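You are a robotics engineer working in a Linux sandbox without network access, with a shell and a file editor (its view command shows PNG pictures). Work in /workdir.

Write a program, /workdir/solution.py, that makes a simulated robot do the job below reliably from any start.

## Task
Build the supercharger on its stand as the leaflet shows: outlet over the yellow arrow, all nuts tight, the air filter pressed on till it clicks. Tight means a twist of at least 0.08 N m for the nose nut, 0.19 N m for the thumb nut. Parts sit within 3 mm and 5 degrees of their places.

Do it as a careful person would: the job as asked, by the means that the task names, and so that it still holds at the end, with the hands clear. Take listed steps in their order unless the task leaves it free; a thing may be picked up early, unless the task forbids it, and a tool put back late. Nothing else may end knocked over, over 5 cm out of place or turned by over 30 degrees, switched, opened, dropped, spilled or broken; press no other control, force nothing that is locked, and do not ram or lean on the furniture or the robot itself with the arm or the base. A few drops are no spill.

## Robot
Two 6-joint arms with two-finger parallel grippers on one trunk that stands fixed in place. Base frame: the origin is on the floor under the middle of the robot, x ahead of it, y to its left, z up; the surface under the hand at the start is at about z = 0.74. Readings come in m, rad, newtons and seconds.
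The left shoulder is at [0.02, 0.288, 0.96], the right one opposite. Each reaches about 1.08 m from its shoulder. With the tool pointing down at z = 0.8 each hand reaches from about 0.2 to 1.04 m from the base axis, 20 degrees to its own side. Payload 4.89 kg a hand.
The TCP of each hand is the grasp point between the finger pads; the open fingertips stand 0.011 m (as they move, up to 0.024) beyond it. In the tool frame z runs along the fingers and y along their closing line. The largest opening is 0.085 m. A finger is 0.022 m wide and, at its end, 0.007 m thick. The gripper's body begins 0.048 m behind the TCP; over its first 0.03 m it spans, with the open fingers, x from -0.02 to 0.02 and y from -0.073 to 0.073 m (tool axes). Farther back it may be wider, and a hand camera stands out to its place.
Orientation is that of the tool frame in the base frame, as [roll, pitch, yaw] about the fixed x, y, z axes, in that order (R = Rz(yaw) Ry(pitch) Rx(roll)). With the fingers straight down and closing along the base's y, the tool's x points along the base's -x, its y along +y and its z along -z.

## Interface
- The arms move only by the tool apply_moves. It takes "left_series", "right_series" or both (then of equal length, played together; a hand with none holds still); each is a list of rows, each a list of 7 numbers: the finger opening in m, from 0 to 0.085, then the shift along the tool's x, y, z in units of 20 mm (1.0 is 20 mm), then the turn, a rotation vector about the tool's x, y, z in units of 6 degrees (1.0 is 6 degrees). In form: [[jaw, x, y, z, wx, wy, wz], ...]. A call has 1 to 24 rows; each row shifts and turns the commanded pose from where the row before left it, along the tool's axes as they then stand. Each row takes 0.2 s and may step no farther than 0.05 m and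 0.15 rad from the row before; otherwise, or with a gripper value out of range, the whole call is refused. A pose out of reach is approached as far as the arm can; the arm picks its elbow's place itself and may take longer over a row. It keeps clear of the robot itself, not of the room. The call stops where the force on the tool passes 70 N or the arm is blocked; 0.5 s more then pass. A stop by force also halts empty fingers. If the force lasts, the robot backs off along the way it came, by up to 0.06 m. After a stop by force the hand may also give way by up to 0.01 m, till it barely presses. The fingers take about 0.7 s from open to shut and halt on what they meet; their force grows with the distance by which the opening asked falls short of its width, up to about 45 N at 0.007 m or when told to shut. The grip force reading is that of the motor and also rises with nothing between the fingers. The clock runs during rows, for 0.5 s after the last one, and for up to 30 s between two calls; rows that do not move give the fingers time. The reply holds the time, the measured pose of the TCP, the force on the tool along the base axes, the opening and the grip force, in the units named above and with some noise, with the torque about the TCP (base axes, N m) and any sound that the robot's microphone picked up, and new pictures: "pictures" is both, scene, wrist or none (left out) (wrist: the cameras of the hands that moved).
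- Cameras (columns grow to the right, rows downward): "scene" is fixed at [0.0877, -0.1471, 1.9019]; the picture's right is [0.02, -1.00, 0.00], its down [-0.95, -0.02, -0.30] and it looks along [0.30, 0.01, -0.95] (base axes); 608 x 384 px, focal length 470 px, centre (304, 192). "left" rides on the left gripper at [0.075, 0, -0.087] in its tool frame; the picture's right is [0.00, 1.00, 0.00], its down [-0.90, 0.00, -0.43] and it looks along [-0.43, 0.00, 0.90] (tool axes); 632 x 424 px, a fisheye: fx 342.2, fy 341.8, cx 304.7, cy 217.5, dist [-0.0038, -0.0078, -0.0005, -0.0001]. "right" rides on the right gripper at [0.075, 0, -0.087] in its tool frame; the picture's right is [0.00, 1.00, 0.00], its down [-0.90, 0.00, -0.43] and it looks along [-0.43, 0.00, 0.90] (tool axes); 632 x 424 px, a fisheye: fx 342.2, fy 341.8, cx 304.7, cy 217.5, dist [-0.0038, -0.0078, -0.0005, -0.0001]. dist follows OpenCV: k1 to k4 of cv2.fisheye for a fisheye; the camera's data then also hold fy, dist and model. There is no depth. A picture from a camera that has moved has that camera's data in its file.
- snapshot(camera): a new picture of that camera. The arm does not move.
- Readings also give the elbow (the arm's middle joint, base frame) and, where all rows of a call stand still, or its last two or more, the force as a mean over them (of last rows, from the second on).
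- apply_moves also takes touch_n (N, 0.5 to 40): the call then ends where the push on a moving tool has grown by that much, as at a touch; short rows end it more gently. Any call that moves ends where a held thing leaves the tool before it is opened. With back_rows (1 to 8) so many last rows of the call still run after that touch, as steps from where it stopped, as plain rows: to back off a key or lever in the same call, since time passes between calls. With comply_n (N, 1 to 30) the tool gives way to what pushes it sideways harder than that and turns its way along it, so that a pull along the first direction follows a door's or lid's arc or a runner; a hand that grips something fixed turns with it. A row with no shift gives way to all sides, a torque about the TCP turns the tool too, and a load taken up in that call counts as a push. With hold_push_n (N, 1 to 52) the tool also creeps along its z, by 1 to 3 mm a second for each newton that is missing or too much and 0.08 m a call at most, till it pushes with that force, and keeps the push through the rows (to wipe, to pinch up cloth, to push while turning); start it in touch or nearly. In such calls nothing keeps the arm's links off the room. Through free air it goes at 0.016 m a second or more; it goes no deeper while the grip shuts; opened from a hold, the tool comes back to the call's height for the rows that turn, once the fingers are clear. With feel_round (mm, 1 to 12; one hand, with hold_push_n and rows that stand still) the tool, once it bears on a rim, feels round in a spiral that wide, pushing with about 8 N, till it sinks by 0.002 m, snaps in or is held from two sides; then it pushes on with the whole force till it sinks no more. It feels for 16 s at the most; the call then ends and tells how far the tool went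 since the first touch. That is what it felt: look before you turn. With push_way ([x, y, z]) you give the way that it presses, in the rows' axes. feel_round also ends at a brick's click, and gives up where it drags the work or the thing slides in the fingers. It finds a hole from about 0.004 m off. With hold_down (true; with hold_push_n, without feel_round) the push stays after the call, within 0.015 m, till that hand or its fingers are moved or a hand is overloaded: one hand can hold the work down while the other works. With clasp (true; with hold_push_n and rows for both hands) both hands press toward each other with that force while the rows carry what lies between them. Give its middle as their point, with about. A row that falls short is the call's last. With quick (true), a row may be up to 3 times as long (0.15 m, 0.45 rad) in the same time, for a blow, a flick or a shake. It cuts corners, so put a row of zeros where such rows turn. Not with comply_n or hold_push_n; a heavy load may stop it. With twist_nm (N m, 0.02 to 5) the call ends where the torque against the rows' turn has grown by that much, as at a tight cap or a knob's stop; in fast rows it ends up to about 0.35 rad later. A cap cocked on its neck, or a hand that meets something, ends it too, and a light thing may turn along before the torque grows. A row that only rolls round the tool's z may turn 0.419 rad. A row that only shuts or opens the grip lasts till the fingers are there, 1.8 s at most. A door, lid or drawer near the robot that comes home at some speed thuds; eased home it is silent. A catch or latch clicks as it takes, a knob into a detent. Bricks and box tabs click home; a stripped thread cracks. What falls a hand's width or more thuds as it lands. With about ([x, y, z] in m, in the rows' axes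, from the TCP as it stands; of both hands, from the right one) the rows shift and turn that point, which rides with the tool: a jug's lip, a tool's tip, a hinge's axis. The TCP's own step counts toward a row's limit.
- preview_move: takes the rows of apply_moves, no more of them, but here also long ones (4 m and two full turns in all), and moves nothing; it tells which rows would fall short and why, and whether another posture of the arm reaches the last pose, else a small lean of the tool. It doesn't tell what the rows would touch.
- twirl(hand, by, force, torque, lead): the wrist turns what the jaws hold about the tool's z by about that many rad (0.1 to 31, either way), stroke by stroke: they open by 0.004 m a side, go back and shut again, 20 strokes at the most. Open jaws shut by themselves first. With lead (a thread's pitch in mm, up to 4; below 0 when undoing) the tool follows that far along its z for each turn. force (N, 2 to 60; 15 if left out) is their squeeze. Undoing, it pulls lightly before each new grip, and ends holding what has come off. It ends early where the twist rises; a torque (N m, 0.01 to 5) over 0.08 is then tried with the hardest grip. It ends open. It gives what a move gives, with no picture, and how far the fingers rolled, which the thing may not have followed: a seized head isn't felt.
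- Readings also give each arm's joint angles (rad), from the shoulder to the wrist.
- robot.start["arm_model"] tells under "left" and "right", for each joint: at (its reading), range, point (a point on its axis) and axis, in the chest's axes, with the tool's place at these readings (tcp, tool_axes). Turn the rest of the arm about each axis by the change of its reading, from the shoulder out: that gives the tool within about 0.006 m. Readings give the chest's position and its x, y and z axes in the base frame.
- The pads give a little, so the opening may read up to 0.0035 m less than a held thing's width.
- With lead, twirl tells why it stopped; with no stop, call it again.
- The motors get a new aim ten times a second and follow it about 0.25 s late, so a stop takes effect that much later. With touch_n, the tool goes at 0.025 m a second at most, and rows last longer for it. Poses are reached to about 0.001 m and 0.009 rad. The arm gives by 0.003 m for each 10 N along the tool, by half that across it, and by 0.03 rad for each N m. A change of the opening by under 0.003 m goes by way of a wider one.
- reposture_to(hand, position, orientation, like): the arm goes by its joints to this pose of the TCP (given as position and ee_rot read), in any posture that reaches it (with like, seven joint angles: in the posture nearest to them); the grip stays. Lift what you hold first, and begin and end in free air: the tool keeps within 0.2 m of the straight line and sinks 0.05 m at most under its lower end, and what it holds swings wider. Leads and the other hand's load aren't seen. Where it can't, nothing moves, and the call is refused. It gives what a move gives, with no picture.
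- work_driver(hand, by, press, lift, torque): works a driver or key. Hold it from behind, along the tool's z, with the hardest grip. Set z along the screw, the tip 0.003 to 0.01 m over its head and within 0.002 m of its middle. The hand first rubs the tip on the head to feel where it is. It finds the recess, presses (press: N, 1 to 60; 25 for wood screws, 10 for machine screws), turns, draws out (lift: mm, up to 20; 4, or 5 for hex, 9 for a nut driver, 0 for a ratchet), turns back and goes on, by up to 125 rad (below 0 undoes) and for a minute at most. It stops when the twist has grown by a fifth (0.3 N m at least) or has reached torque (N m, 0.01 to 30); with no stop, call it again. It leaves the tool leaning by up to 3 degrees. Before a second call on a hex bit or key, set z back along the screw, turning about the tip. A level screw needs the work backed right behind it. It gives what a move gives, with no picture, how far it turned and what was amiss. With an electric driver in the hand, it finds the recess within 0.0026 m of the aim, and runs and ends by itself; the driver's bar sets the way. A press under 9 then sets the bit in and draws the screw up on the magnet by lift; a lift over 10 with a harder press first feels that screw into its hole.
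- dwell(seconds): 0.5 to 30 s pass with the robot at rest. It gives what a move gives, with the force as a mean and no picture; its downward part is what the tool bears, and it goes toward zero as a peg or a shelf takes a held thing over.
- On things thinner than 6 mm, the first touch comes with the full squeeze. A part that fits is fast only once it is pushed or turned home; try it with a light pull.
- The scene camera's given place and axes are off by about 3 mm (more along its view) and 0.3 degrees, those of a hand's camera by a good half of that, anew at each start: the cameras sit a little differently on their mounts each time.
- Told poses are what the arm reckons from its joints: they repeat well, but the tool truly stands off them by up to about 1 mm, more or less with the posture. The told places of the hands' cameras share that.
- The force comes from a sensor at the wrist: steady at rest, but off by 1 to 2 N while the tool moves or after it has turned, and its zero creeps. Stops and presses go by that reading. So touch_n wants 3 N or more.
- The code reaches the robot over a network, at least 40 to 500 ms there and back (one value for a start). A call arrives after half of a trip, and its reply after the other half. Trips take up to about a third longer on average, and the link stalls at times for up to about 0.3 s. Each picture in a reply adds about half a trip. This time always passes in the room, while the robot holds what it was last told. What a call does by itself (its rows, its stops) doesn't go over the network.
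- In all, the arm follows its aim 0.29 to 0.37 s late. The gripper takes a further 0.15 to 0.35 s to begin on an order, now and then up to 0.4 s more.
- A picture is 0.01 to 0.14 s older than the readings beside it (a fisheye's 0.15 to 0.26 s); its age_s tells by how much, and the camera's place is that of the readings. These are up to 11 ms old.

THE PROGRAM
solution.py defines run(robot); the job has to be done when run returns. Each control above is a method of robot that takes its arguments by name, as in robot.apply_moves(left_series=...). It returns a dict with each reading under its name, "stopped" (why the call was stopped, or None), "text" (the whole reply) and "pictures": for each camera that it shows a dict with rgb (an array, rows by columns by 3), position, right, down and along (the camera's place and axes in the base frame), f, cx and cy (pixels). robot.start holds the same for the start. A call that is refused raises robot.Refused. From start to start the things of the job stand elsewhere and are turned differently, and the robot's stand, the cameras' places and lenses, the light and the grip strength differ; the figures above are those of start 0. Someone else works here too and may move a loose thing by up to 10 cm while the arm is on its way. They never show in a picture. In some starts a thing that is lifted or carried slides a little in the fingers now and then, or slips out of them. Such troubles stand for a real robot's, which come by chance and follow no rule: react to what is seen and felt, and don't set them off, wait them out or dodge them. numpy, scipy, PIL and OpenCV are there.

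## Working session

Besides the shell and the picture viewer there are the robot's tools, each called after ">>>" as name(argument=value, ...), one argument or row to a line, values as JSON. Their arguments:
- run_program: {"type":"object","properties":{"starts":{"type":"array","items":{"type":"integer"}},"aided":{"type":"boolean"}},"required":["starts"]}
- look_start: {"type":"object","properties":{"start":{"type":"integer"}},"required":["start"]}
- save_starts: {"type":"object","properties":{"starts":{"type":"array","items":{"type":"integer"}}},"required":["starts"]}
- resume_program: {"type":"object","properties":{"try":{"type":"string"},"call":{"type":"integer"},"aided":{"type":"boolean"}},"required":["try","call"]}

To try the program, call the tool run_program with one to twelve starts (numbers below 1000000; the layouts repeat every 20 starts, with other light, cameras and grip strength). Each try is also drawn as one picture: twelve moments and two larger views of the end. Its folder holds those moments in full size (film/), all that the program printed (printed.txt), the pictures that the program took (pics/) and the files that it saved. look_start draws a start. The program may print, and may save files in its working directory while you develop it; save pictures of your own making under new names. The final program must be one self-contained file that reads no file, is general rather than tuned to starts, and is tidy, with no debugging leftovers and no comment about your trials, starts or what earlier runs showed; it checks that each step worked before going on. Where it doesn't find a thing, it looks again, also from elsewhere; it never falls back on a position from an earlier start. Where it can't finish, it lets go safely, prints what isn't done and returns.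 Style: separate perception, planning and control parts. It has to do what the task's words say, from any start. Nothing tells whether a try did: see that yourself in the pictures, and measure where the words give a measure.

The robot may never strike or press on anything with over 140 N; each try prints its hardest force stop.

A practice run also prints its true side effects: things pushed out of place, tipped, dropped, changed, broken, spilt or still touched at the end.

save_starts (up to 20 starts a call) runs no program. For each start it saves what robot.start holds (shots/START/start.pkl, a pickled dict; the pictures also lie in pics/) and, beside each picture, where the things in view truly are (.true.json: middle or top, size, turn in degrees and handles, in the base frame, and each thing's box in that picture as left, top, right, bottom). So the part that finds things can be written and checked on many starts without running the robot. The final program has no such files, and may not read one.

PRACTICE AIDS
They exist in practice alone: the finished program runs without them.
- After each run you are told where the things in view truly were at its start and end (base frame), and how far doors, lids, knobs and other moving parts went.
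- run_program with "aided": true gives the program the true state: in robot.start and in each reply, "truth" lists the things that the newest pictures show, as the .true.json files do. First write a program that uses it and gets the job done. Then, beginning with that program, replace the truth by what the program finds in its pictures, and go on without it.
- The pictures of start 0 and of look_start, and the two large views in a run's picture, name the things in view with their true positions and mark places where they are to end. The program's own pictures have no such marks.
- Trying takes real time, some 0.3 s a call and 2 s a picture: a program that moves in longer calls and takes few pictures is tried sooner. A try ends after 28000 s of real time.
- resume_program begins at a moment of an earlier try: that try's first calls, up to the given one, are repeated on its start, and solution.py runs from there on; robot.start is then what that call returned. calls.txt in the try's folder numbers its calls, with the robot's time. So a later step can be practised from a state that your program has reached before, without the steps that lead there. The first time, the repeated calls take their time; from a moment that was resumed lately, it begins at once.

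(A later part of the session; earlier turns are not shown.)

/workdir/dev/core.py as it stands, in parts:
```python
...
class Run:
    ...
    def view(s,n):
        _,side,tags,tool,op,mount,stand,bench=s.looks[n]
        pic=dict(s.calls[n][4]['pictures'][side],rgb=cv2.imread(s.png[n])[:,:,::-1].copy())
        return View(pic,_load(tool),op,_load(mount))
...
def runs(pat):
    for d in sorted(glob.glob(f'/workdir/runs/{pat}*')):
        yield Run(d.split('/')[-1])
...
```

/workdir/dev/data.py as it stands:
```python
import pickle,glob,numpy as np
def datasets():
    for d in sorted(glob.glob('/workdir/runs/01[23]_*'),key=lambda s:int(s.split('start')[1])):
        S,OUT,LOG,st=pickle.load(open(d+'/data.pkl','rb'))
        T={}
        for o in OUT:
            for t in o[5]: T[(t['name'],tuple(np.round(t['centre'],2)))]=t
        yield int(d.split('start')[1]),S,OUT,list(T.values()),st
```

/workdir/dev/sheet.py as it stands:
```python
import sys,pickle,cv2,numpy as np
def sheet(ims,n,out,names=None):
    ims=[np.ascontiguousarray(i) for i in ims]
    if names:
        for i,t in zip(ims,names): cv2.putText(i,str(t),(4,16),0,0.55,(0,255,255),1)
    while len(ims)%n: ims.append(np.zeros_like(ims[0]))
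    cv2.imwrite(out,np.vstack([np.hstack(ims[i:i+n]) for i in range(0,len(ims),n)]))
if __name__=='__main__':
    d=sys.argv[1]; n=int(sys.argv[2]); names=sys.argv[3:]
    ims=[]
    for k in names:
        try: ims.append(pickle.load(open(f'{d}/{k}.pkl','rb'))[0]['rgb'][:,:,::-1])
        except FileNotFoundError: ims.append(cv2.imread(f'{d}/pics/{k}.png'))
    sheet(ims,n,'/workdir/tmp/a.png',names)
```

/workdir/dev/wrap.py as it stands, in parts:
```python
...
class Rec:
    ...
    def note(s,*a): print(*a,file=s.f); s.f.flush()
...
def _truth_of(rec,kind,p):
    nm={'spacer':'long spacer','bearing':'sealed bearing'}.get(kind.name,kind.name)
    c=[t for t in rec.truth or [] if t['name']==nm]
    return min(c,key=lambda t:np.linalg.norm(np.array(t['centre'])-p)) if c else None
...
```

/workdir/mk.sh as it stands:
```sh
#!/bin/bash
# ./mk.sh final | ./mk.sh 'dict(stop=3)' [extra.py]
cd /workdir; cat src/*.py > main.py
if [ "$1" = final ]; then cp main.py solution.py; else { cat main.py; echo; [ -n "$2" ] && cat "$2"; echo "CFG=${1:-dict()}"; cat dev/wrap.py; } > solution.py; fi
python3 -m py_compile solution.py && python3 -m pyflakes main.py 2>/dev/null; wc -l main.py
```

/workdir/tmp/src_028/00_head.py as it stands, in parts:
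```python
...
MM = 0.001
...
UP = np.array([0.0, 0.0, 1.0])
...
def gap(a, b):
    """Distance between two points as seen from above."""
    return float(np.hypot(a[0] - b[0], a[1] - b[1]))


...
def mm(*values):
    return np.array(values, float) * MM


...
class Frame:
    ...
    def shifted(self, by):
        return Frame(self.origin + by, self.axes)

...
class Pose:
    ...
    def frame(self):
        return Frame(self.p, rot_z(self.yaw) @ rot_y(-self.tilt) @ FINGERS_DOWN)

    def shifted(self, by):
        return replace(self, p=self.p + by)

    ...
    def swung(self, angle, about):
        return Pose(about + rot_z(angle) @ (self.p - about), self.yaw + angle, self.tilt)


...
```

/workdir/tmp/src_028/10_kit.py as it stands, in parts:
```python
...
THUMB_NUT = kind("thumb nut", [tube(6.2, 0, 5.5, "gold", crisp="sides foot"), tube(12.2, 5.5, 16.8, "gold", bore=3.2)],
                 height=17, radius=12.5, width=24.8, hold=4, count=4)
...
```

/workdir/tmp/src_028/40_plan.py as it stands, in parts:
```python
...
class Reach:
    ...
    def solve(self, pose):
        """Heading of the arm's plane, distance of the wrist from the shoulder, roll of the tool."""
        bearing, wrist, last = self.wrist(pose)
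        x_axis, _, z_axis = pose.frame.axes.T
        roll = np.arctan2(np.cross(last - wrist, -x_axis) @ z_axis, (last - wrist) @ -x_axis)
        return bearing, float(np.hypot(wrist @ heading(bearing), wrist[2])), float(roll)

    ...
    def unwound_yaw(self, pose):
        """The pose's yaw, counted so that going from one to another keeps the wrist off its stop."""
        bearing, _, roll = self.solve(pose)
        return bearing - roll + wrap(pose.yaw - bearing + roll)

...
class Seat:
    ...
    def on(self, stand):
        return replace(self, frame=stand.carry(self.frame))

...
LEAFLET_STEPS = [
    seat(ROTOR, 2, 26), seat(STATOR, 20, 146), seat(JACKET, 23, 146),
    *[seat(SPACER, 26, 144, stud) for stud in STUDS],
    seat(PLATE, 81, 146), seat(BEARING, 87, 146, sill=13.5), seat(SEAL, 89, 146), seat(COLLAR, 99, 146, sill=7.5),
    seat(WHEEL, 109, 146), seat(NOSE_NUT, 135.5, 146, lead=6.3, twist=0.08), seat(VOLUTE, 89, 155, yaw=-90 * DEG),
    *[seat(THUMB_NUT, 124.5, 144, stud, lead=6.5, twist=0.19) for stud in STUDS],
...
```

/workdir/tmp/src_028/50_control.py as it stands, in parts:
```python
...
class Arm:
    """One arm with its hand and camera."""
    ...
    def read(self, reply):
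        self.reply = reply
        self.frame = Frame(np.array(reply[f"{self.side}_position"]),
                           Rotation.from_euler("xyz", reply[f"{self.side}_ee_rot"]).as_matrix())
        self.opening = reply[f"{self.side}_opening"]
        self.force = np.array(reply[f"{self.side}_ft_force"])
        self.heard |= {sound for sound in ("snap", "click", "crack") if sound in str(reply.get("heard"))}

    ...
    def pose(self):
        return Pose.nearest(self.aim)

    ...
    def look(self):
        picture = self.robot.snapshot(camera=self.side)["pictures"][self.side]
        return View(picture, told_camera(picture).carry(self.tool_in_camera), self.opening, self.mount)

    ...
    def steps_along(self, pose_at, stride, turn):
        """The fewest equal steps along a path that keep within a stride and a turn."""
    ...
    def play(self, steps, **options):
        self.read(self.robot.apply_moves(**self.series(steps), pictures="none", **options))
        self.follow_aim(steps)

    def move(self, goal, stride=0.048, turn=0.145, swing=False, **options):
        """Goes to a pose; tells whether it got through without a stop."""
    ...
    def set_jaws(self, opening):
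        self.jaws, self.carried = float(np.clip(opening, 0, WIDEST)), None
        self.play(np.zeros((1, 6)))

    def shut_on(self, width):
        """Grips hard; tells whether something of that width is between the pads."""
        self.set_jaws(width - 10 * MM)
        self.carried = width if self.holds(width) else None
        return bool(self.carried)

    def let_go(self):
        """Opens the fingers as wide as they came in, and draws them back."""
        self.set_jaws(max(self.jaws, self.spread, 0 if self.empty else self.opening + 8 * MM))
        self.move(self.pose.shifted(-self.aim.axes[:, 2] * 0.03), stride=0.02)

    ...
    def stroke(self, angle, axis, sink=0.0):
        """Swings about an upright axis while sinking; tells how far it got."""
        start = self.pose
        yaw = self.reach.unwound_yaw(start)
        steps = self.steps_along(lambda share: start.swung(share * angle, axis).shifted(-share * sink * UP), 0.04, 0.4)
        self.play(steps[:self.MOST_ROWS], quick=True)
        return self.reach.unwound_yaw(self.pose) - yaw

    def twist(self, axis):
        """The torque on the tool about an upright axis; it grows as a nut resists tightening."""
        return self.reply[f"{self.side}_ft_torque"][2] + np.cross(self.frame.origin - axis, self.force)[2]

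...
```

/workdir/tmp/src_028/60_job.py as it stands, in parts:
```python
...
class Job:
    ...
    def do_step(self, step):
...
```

```bash
cd /workdir; cat > tmp/t.py <<'E'
exec(open('dev/core.py').read())
for pat in ('020','022','025','026','027','028'):
  for R in runs(pat):
    out={'left':[],'right':[]}
    for n,name,tags,k,r in R.log:
        if tags[:2]==['set_jaws','shut_on']:
            s='left' if 'left_series' in k else 'right'; out[s].append(r[s+'_finger_force'])
    tw=[l.split()[1] for l in open(R.d+'/trace.txt') if l.startswith('   twist')]
    print(R.name,*['%s %.0f'%(s[0],np.median(v)) for s,v in out.items() if v],*tw[:8])
E
python3 tmp/t.py 2>&1 | tail -42; grep -rhoE "finger_force: [0-9.]+|gf[ =]*[0-9.]+" runs/00[3-9]*/printed.txt runs/010*/printed.txt | sort -t' ' -k2 -n | tail -3; head -c 1500 runs/008_start0/printed.txt
```

```text
020_start2 l 28 r 28 0.17 0.28 0.28 0.24 0.30
022_start0 l 40 r 39 0.17 0.31 0.22 0.32 0.28 0.28
022_start10 l 26 r 24 0.18 0.30 0.32 0.28 0.28
022_start11 l 41
022_start12 l 33 r 32 0.21 0.33 0.30 0.32 0.29
022_start14 l 39 r 39 0.18 0.32 0.29 0.31 0.26
022_start15 l 31 r 31
022_start16 l 35 r 28
022_start18 l 34
022_start19 l 34
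022_start3 l 36 r 33
022_start6 l 27 r 26 0.16 0.25 0.23 0.23 0.30 0.26
022_start7 l 27
025_start1 l 30 r 27
025_start13 l 32 r 31 0.18 0.31 0.28 0.30 0.28
025_start17
025_start23
025_start31
025_start35 l 26 r 24
025_start36 l 34 r 34 0.20 0.30 0.29 0.29
025_start9 l 21 r 23 0.17
026_start1 l 27 r 27
026_start4 l 22 r 22
026_start5 l 38 r 36
026_start8 l 26 r 26
027_start12 l 34 r 34
027_start18 l 38 r 33
027_start4 l 25 r 22
027_start7 l 29 r 26
028_start1 l 28 r 26 0.16 0.30 0.36 0.28 0.28
028_start17 l 29 r 28 0.15 0.26 0.27 0.27 0.31
028_start19 l 31 r 31 0.19 0.31 0.26 0.28 0.29
028_start3 l 34 r 32 0.18 0.29 0.29 0.30 0.30
028_start4 l 23 r 23 0.16 0.29 0.28 0.32 0.29
028_start5 l 38 r 36 0.21 0.27 0.32 0.30 0.31
028_start8 l 27 r 26 0.17 0.30 0.26 0.25 0.28
028_start9 l 21 r 20 0.17 0.24 0.18 0.23 0.23 0.22 0.21 0.25
finger_force: 0.0
finger_force: 0.1
finger_force: 0.2
0.82[([0.407, -0.04, 0.745], 133.0, 0, [0.74, 0.75])]
0.8[([0.421, 0.011, 0.745], 135.0, 0, [0.74, 0.75])]
0.785[([0.424, 0.022, 0.745], 135.0, 0, [0.74, 0.75])]
0.77[([0.424, 0.022, 0.745], 135.0, 0, [0.74, 0.75])]
collar at      t346 p[0.4245 0.0222 0.7673] F[-0.5 -2.   0.3] T[ 0.28 -0.07 -0.01] o0.0368 g0  
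collar grip    t347 p[0.4234 0.0223 0.7673] F[-0.43, -2.24, 0.37] T[ 0.28  0.   -0.01] o0.0164 g36  
collar up      t349 p[0.4242 0.0222 0.8071] F[-0.4 -2.8 -0.7] T[ 0.41 -0.03 -0.05] o0.0164 g36  
collar over    t355 p[ 0.5403 -0.1007  0.9225] F[-0.51, -0.33, -0.35] T[ 0.04 -0.05  0.01] o0.0164 g35  
collar down    t360 p[ 0.5405 -0.1005  0.8662] F[-0.2 -0.5  0.9] T[0.07 0.   0.  ] o0.0164 g36  the force on the tool changed by as much as  
collar open    t362 p[ 0.5404 -0.1005  0.8664] F[-0.36, -0.69, 0.27] T[0.09 0.01 0.01] o0.0204 g0  
[([0.54, -0.1, 0.844], 90.0, 0, [0.839, 0.849])]
wheel at       t377 p[ 0.3514 -0.1836  0.7866] F[-5.5  1.1 25.9] T[ 0.17 -0.03  0.  ] o0.0396 g7  
wheel grip     t379 p[ 0.3533 -0.1841  0.7903] F[-4.01, -1.06, 32.65] T[-0.07  0.01  0.  ] o0.0032 g8  
wheel up       t381 p[ 0.3496 -0.1851  0.7946] F[-1.   0.1  0.6] T[ 0.   -0.15  0.02] o0.0088 g0  the held thing left the tool; the commanded  
[([0.352, -0.182, 0.753], 76.0, 0, [0.74, 0.766])]
wheel over     t387 p[ 0.5401 -0.1001  0.9382] F[0.93, 0.47, -2.56] T[-0.13  0.09 -0.05] o0.0088 g0  
wheel down     t392 p[ 0.5406 -0.0997  0.8945] F[0.2 0.7 0.3] T[-0.11  0.02 -0.02] o0.0099 g11
```

```bash
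cd /workdir; cat > tmp/x_tw.py <<'E'

def twtest(job,rec):
    arm=job.arms['right']; axis=LEAFLET_STEPS[14].on(arm.stand).frame.origin; w=THUMB_NUT.width; arm.jaws=w+8*MM
    def yaw():
        arm.look(); t=_truth_of(rec,THUMB_NUT,axis); return t['yaw'] if t and gap(t['centre'],axis)<.01 else None
    def roll(): return arm.reach.solve(arm.pose)[2]
    def turn(angle,rate,**o):
        start=arm.pose; y0=arm.reach.unwound_yaw(start)
        steps=arm.steps_along(lambda s:start.swung(s*angle,axis),.04,rate); arm.play(steps[:24],**o); return arm.reach.unwound_yaw(arm.pose)-y0
    def back():
        arm.set_jaws(w+8*MM); arm.stroke(y00-arm.reach.unwound_yaw(arm.pose),axis)
    y00=arm.reach.unwound_yaw(arm.pose)+.4
    def P(*a): rec.note('##',*a)
    P('start yaw',yaw(),'roll',roll())
    back(); arm.shut_on(w); out=[]
    for i in range(8): turn(.06,.06); out.append('%d:%s'%(arm.twist(axis)*1e3,yaw()))
    P('undo',*out); turn(.3,.1); P('undone',yaw()); back(); t0=arm.twist(axis); arm.shut_on(w); out=[]
    for i in range(26): turn(-.05,.06); out.append('%d:%s'%((arm.twist(axis)-t0)*1e3,yaw()))
    P('slow',*out)
    for rate in (.03,.1,.2,.41):
        back(); arm.shut_on(w); a=turn(-.7 if rate<.2 else -1.6,rate); P('rate',rate,'turned %.2f'%a,'yaw',yaw(),'T %.2f'%arm.twist(axis))
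    for rate in (.05,.2,.41):
        for lim in (.2,.25,.3,.4):
            back(); arm.shut_on(w); a=turn(-.8 if rate<.2 else -1.2,rate,twist_nm=lim); s=arm.stopped; P('rate',rate,'lim',lim,'turned %.2f'%a,s[-60:],'T %.2f'%arm.twist(axis),'yaw',yaw())
            if not s: break
    back()
    for tq in (.25,.4):
        r=rec.twirl(hand='right',by=1.0,force=60,torque=tq); arm.read(r); arm.aim=arm.frame; P('twirl',tq,r.get('stopped'),[l for l in r['text'].split('\n') if not l.startswith(('left','right_','chest','time'))],'yaw',yaw())
    P(arm.heard)
E
./mk.sh 'dict(resume="/workdir/runs/028_start9/ck14.pkl",before=twtest)' tmp/x_tw.py; sed -n '546,550p' runs/028_start9/calls.txt | cut -c1-150
```

```text
2044 main.py
546 815.6 s apply_moves
547 816.5 s apply_moves
548 818.2 s apply_moves
549 819.5 s apply_moves
550 820.6 s apply_moves
```

>>> resume_program(
  try="028_start9",
  call=548,
  aided=true,
)

```text
start 9: the program ran to its end; ended at 964 s after 143 calls; force stops 0; side effects: sc volute is still touched; picture: runs/029_start9/film.png
truly, at the start (base frame, m): rotor middle [0.625, 0.115, 0.822], turned -90.0 degrees; stator middle [0.541, 0.112, 0.765], turned -70.0 degrees; cooling jacket middle [0.358, 0.149, 0.769], turned -158.0 degrees; long spacer middle [0.638, 0.196, 0.775], turned -60.0 degrees; long spacer middle [0.778, 0.305, 0.767], turned -37.0 degrees; long spacer middle [0.679, 0.002, 0.767], turned 43.0 degrees; long spacer middle [0.658, -0.185, 0.767], turned 23.0 degrees; back plate middle [0.497, 0.37, 0.749], turned -15.0 degrees; sealed bearing middle [0.438, 0.099, 0.746], turned -60.0 degrees; seal ring middle [0.392, -0.022, 0.748], turned -79.0 degrees; shaft collar middle [0.803, 0.142, 0.745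], turned 14.0 degrees; compressor wheel middle [0.345, -0.122, 0.753], turned -77.0 degrees; volute middle [0.605, -0.345, 0.775], turned -88.0 degrees; outlet coupler middle [0.39, -0.21, 0.763], turned 90.0 degrees; nose nut middle [0.329, 0.057, 0.75], turned -36.0 degrees; thumb nut middle [0.322, -0.288, 0.748], turned 60.0 degrees
truly, at the end (base frame, m): rotor middle [0.54, -0.05, 0.814], turned -94.0 degrees; stator middle [0.54, -0.05, 0.785], turned -104.0 degrees; cooling jacket middle [0.54, -0.05, 0.792], turned -171.0 degrees; long spacer middle [0.54, 0.021, 0.793], turned -75.0 degrees; long spacer middle [0.611, -0.05, 0.793], turned -49.0 degrees; long spacer middle [0.54, -0.121, 0.793], turned 72.0 degrees; long spacer middle [0.469, -0.05, 0.793], turned 50.0 degrees; back plate middle [0.54, -0.05, 0.83], turned -90.0 degrees; sealed bearing middle [0.54, -0.05, 0.833], turned -59.0 degrees; seal ring middle [0.54, -0.051, 0.837], turned -94.0 degrees; shaft collar middle [0.54, -0.05, 0.844], turned -45.0 degrees; compressor wheel middle [0.54, -0.05, 0.862], turned -31.0 degrees; volute middle [0.54, -0.065, 0.864], turned -90.0 degrees; outlet coupler middle [0.39, -0.21, 0.763], turned 90.0 degrees; nose nut middle [0.54, -0.05, 0.886], turned -32.0 degrees; thumb nut middle [0.322, -0.288, 0.748], turned 60.0 degrees
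```

```bash
cd /workdir; grep '^##' runs/029_start9/trace.txt | cut -c1-600; python3 - <<'E'
exec(open('dev/core.py').read())
R=Run('029_start9'); n=min(R.looks); print([(t['name'],t['centre']) for t in R.calls[n][4]['truth'] if 'nut' in t['name']])
cv2.imwrite('tmp/a.png',np.hstack([R.view(m).picture['rgb'][:,:,::-1] for m in sorted(R.looks)[:2]]))
E
```

```text
## start yaw None roll 0.7208162287944943
## undo -30:None -39:None -140:None -163:None -220:None -188:None -132:None -123:None
## undone None
## slow 60:None 50:None 79:None 99:None 99:None 119:None 118:None 101:None 77:None 32:None 60:None 102:None 132:None 170:None 163:None 204:None 192:None 232:None 150:None 150:None 149:None 140:None 109:None 57:None 68:None 67:None
## rate 0.03 turned -0.70 yaw None T 0.06
## rate 0.1 turned -0.70 yaw None T 0.07
## rate 0.2 turned -1.60 yaw None T 0.16
## rate 0.41 turned -1.60 yaw None T 0.15
## rate 0.05 lim 0.2 turned -0.39 the amount asked; the commanded pose is now the measured one T -0.10 yaw None
## rate 0.05 lim 0.25 turned -0.41 the amount asked; the commanded pose is now the measured one T -0.08 yaw None
## rate 0.05 lim 0.3 turned -0.80  T 0.03 yaw None
## rate 0.2 lim 0.2 turned -0.41 the amount asked; the commanded pose is now the measured one T -0.11 yaw None
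## rate 0.2 lim 0.25 turned -0.43 the amount asked; the commanded pose is now the measured one T -0.09 yaw None
## rate 0.2 lim 0.3 turned -1.20  T 0.13 yaw None
## rate 0.41 lim 0.2 turned -0.47 the amount asked; the commanded pose is now the measured one T -0.01 yaw None
## rate 0.41 lim 0.25 turned -1.20  T 0.07 yaw None
## twirl 0.25 None ['fingers rolled: 0.995', 'strokes: 1'] yaw None
## twirl 0.4 None ['fingers rolled: 0.995', 'strokes: 1'] yaw None
## set()
[('nose nut', [0.54, -0.05, 0.886]), ('thumb nut', [0.322, -0.288, 0.748])]
```

View /workdir/tmp/a.png

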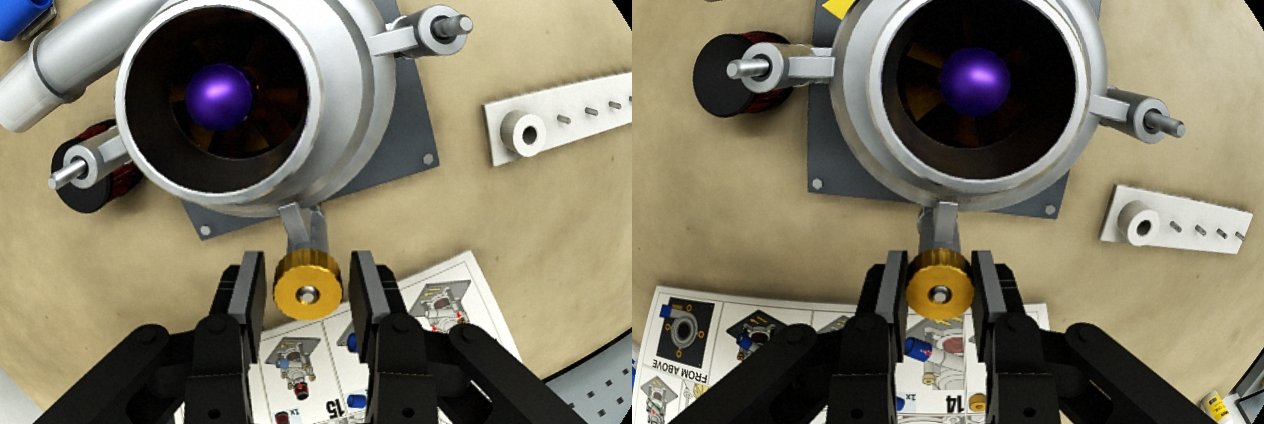

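```bash
cd /workdir; cat > tmp/x_tw.py <<'E'

def twtest(job,rec):
    job.arm=job.arms['right']; job.arm.jaws=job.arm.spread=.034; job.arm.let_go(); B=job.bench
    B.loose[:]=[p for p in B.loose if p.kind is not THUMB_NUT or gap(p.middle,np.array([.322,-.288,0]))<.01]
    B.missing=lambda kind:0
    def P(*a): rec.note('##',*a)
    def tighten(arm,axis,w,target):
        def yaw():
            arm.look(); t=_truth_of(rec,THUMB_NUT,axis); return '%.0f'%t['yaw'] if t and gap(t['centre'],axis)<.01 else None
        def turn(angle,rate,**o):
            start=arm.pose; y0=arm.reach.unwound_yaw(start)
            steps=arm.steps_along(lambda s:start.swung(s*angle,axis),.04,rate); arm.play(steps[:24],**o); return arm.reach.unwound_yaw(arm.pose)-y0
        def back():
            arm.set_jaws(w+8*MM); arm.stroke(y00-arm.reach.unwound_yaw(arm.pose),axis)
        y00=arm.reach.unwound_yaw(arm.pose)
        P('start yaw',yaw(),'z',arm.frame.origin[2]); arm.set_jaws(arm.jaws); t0=arm.twist(axis); arm.shut_on(w); out=[]
        for i in range(18): turn(-.05,.06); out.append('%d:%s'%((arm.twist(axis)-t0)*1e3,yaw()))
        P('slow',*out)
        for rate in (.03,.1,.1,.2,.41,.41):
            back(); arm.shut_on(w); a=turn(-.7 if rate<.1 else -1.6,rate); P('rate',rate,'turned %.2f'%a,'yaw',yaw(),'T %.2f'%(arm.twist(axis)-t0))
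        back(); arm.set_jaws(0); a=turn(-1.6,.2); P('jaws 0',arm.reply['right_finger_force'],'yaw',yaw())
        for dx,dy,dz in ((0,2,0),(3,0,0),(0,0,3),(0,0,6)):
            back(); p0=arm.pose; arm.move(p0.shifted(dz*MM*UP)); arm.shut_on(w); arm.move(arm.pose.shifted(arm.aim.axes[:,:2]@mm(dx,dy))); F=arm.force; a=turn(-1.2,.2); P('off',dx,dy,dz,F,arm.force,'yaw',yaw())
            arm.set_jaws(w+8*MM); arm.move(replace(p0,yaw=arm.pose.yaw))
        P(arm.heard); arm.let_go(); raise _Stop
    Arm.tighten=tighten
    job.do_step(LEAFLET_STEPS[16])
E
./mk.sh 'dict(resume="/workdir/runs/028_start9/ck14.pkl",before=twtest)' tmp/x_tw.py
```

```text
2044 main.py
```

>>> resume_program(
  try="028_start9",
  call=548,
  aided=true,
)

```text
start 9: the program ran to its end; ended at 1057 s after 174 calls; force stops 0; side effects: none; picture: runs/030_start9/film.png
truly, at the start (base frame, m): rotor middle [0.625, 0.115, 0.822], turned -90.0 degrees; stator middle [0.541, 0.112, 0.765], turned -70.0 degrees; cooling jacket middle [0.358, 0.149, 0.769], turned -158.0 degrees; long spacer middle [0.638, 0.196, 0.775], turned -60.0 degrees; long spacer middle [0.778, 0.305, 0.767], turned -37.0 degrees; long spacer middle [0.679, 0.002, 0.767], turned 43.0 degrees; long spacer middle [0.658, -0.185, 0.767], turned 23.0 degrees; back plate middle [0.497, 0.37, 0.749], turned -15.0 degrees; sealed bearing middle [0.438, 0.099, 0.746], turned -60.0 degrees; seal ring middle [0.392, -0.022, 0.748], turned -79.0 degrees; shaft collar middle [0.803, 0.142, 0.745], turned 14.0 degrees; compressor wheel middle [0.345, -0.122, 0.753], turned -77.0 degrees; volute middle [0.605, -0.345, 0.775], turned -88.0 degrees; outlet coupler middle [0.39, -0.21, 0.763], turned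 90.0 degrees; nose nut middle [0.329, 0.057, 0.75], turned -36.0 degrees; thumb nut middle [0.322, -0.288, 0.748], turned 60.0 degrees
truly, at the end (base frame, m): cooling jacket middle [0.54, -0.05, 0.792], turned -171.0 degrees; long spacer middle [0.54, 0.021, 0.793], turned -75.0 degrees; long spacer middle [0.611, -0.05, 0.793], turned -49.0 degrees; long spacer middle [0.469, -0.05, 0.793], turned 50.0 degrees; back plate middle [0.54, -0.05, 0.83], turned -90.0 degrees; volute middle [0.54, -0.065, 0.864], turned -90.0 degrees; outlet coupler middle [0.39, -0.21, 0.763], turned 90.0 degrees; nose nut middle [0.54, -0.05, 0.886], turned -32.0 degrees; thumb nut middle [0.469, -0.05, 0.873], turned 53.0 degrees; thumb nut middle [0.412, -0.31, 0.748], turned -138.0 degrees; thumb nut middle [0.316, -0.227, 0.748], turned -43.0 degrees; thumb nut middle [0.611, -0.05, 0.873], turned 0.0 degrees; air filter middle [0.546, -0.186, 0.767], turned 47.0 degrees; leaflet middle [0.84, -0.135, 0.873], turned -83.0 degrees
```

```bash
cd /workdir; grep '^##' runs/030_start9/trace.txt | cut -c1-600
```

```text
## start yaw 65 z 0.8882
## slow 103:65 72:65 70:65 0:65 76:65 118:65 126:64 185:63 214:61 175:60 136:59 85:59 116:59 96:59 75:59 56:59 15:59 96:59
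## rate 0.03 turned -0.70 yaw 58 T 0.14
## rate 0.1 turned -1.60 yaw 57 T 0.19
## rate 0.1 turned -1.60 yaw 56 T 0.23
## rate 0.2 turned -1.60 yaw 55 T 0.22
## rate 0.41 turned -1.60 yaw 55 T 0.22
## rate 0.41 turned -1.60 yaw 55 T 0.23
## jaws 0 22.7 yaw 54
## off 0 2 0 [-1.8 -1.9  2.5] [ 0.5 -8.2 -0.1] yaw 54
## off 3 0 0 [ 2.3  4.8 -0.3] [ 1.7 -5.  -0.9] yaw 53
## off 0 0 3 [ 0. -3.  0.] [-1.1 -7.5 -0.7] yaw 53
## off 0 0 6 [-0.4 -1.3  0. ] [-1.5 -4.2 -0.2] yaw 53
## set()
```

```bash
cd /workdir; ls; ls runs | tail -20; wc -l src/*.py; cat mk.sh
```

```text
__pycache__
dev
main.py
mk.sh
pics
runs
shots
solution.py
src
start0
tmp
025_start36
025_start9
026_start1
026_start4
026_start5
026_start8
027_start12
027_start18
027_start4
027_start7
028_start1
028_start17
028_start19
028_start3
028_start4
028_start5
028_start8
028_start9
029_start9
030_start9
  307 src/00_head.py
  137 src/10_kit.py
  266 src/20_see.py
  276 src/30_bench.py
  421 src/40_plan.py
  195 src/50_control.py
  442 src/60_job.py
 2044 total
#!/bin/bash
# ./mk.sh final | ./mk.sh 'dict(stop=3)' [extra.py]
cd /workdir; cat src/*.py > main.py
if [ "$1" = final ]; then cp main.py solution.py; else { cat main.py; echo; [ -n "$2" ] && cat "$2"; echo "CFG=${1:-dict()}"; cat dev/wrap.py; } > solution.py; fi
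python3 -m py_compile solution.py && python3 -m pyflakes main.py 2>/dev/null; wc -l main.py
```

```bash
cd /workdir; cat src/50_control.py
```

```text
# ======================================================================
# Control
# ======================================================================

class Setback(Exception):
    """A step did not work out; it can be tried again."""


class NoWay(Setback):
    """Neither arm has room or reach for a move."""


class Arm:
    """One arm with its hand and camera."""
    ROW_UNITS = np.repeat([20 * MM, 6 * DEG], 3)
    MOST_ROWS = 24

    def __init__(self, robot, side):
        self.robot, self.side = robot, side
        self.heard = set()         # sounds since the last part was picked
        self.reach = Reach(robot.start["arm_model"][side], np.array(robot.start["chest position"]))
        self.read(robot.start)
        self.aim = self.frame      # the commanded pose, from which the next rows count
        self.tool_in_camera = told_camera(robot.start["pictures"][side]).relative(self.frame)
        self.mount = Frame()
        self.stand = None          # the stand's place as this arm reckons it
        self.jaws = WIDEST         # the commanded opening
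        self.spread = WIDEST       # the opening with which it last went for a part
        self.carried = None        # width of what it should be carrying

    def read(self, reply):
        self.reply = reply
        self.frame = Frame(np.array(reply[f"{self.side}_position"]),
                           Rotation.from_euler("xyz", reply[f"{self.side}_ee_rot"]).as_matrix())
        self.opening = reply[f"{self.side}_opening"]
        self.force = np.array(reply[f"{self.side}_ft_force"])
        self.heard |= {sound for sound in ("snap", "click", "crack") if sound in str(reply.get("heard"))}

    @property
    def pose(self):
        return Pose.nearest(self.aim)

    @property
    def stopped(self):
        return self.reply.get("stopped") or ""

    @property
    def empty(self):
        return self.opening < self.jaws + 2.5 * MM

    def look(self):
        picture = self.robot.snapshot(camera=self.side)["pictures"][self.side]
        return View(picture, told_camera(picture).carry(self.tool_in_camera), self.opening, self.mount)

    def steps(self, poses):
        frames = [self.aim] + [pose.frame for pose in poses]
        return np.array([a.step_to(b) for a, b in zip(frames, frames[1:])])

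    def steps_along(self, pose_at, stride, turn):
        """The fewest equal steps along a path that keep within a stride and a turn."""
        number = 1
        while True:
            steps = self.steps([pose_at((i + 1) / number) for i in range(number)])
            excess = (np.linalg.norm(steps.reshape(-1, 2, 3), axis=2) / [stride, turn]).max()
            if excess <= 1 or number > 200:
                return steps
            number = max(number + 1, int(number * excess))

    def series(self, steps):
        return {f"{self.side}_series": [[self.jaws, *(step / self.ROW_UNITS).tolist()] for step in steps]}

    def follow_aim(self, steps):
        """Works out where a call has left the commanded pose: at its end, or as far along as the tool got."""
        passed = []
        for step in steps:
            share = self.aim.step_to(self.frame) @ (step * LEVERS ** 2) / (step @ (step * LEVERS ** 2) + 1e-12)
            passed.append(self.aim.stepped(step * np.clip(share, 0, 1)))
            self.aim = self.aim.stepped(step)
        if self.stopped:
            self.aim = min(passed, key=self.frame.distance_to)
        if self.frame.distance_to(self.aim) > 5 * MM:
            self.aim = self.frame

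    def play(self, steps, **options):
        self.read(self.robot.apply_moves(**self.series(steps), pictures="none", **options))
        self.follow_aim(steps)

    def move(self, goal, stride=0.048, turn=0.145, swing=False, **options):
        """Goes to a pose; tells whether it got through without a stop."""
        for _ in range(12):
            start = self.pose
            steps = self.steps_along(lambda share: self.reach.between(start, goal, share, swing), stride, turn)
            self.play(steps[:self.MOST_ROWS], **options)
            if self.carried and not self.holds(self.carried):
                self.carried = None
                raise Setback("it slipped in the fingers")
            if self.stopped or len(steps) <= self.MOST_ROWS:
                break
        return not self.stopped

    def go(self, goal, **options):
        """A move through free air, where the measured pose helps to keep track of the commanded one."""
        for _ in range(2):
            if not self.move(goal, **options):
                break
            self.aim = self.aim.stepped(self.aim.step_to(self.frame) * np.repeat([0.5, 0.2], 3))
            if np.linalg.norm(self.frame.origin - goal.p) < 5 * MM:
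                return
        raise Setback(f"the {self.side} hand did not get through")

    def settle(self, goal):
        for _ in range(2):
            if np.linalg.norm(self.frame.origin - goal.p) > 0.5 * MM:
                self.go(goal)

    def feel(self, goal, force, stride=2 * MM):
        """Goes toward a pose till it meets something; tells whether it did."""
        return not self.move(goal, stride=stride, touch_n=force)

    def give_way(self, along):
        """The commanded pose, moved aside by what pushes the tool across a direction."""
        push = self.force - (self.force @ along) * along
        return self.pose.shifted(unit(push) * np.clip((np.linalg.norm(push) - 2) * 0.25 * MM, 0, 1.5 * MM))

    def feel_round(self, way):
        """Searches for the hole with what the hand holds, pressing that way."""
        self.play(np.zeros((2, 6)), hold_push_n=10, feel_round=5, push_way=(way @ self.aim.axes).tolist())
        self.aim = Frame(self.frame.origin, self.aim.axes)

    def travel(self, goal, room, load=None):
        """Goes up, across and down to a pose, clear of all that is known; load is points in the tool's frame."""
        body = hand_points(round(self.jaws / MM))
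        z = room.height_across(self.reach, self.pose, goal, body if load is None else np.vstack([body, load]))
        if z > self.pose.p[2] + 3 * MM:
            self.move(self.pose.at(z), swing=True)
        brisk = dict(stride=0.08, turn=0.3, quick=True) if load is None else {}
        if z > goal.p[2] + 3 * MM:
            self.move(goal.at(z), swing=True, **brisk)
            self.go(goal)
        else:
            self.go(goal, swing=True, **brisk)

    def can_reach(self, poses):
        """Asks the robot whether the arm gets through these poses."""
        path = [self.reach.between(a, b, share, True)
                for a, b in zip([self.pose] + poses, poses) for share in (1 / 3, 2 / 3, 1)]
        try:
            return "fall short" not in self.robot.preview_move(**self.series(self.steps(path)))["text"]
        except self.robot.Refused:
            return False

    def set_jaws(self, opening):
        self.jaws, self.carried = float(np.clip(opening, 0, WIDEST)), None
        self.play(np.zeros((1, 6)))

    def shut_on(self, width):
        """Grips hard; tells whether something of that width is between the pads."""
        self.set_jaws(width - 10 * MM)
        self.carried = width if self.holds(width) else None
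        return bool(self.carried)

    def let_go(self):
        """Opens the fingers as wide as they came in, and draws them back."""
        self.set_jaws(max(self.jaws, self.spread, 0 if self.empty else self.opening + 8 * MM))
        self.move(self.pose.shifted(-self.aim.axes[:, 2] * 0.03), stride=0.02)

    def holds(self, width):
        return abs(self.opening - width) < 3 * MM

    def stroke(self, angle, axis, sink=0.0):
        """Swings about an upright axis while sinking; tells how far it got."""
        start = self.pose
        yaw = self.reach.unwound_yaw(start)
        steps = self.steps_along(lambda share: start.swung(share * angle, axis).shifted(-share * sink * UP), 0.04, 0.4)
        self.play(steps[:self.MOST_ROWS], quick=True)
        return self.reach.unwound_yaw(self.pose) - yaw

    def twist(self, axis):
        """The torque on the tool about an upright axis; it grows as a nut resists tightening."""
        return self.reply[f"{self.side}_ft_torque"][2] + np.cross(self.frame.origin - axis, self.force)[2]

    def tighten(self, axis, width, target):
        """Turns a nut on in small steps with the hardest grip, till it takes that twist; gives the most that it took."""
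        self.set_jaws(self.jaws)
        slack = most = self.twist(axis)
        self.shut_on(width)
        for _ in range(30):
            self.stroke(-0.03, axis)
            most = max(most, self.twist(axis))
            if most - slack > target:
                break
        self.set_jaws(width + 8 * MM)
        return most - max(slack, self.twist(axis))
```

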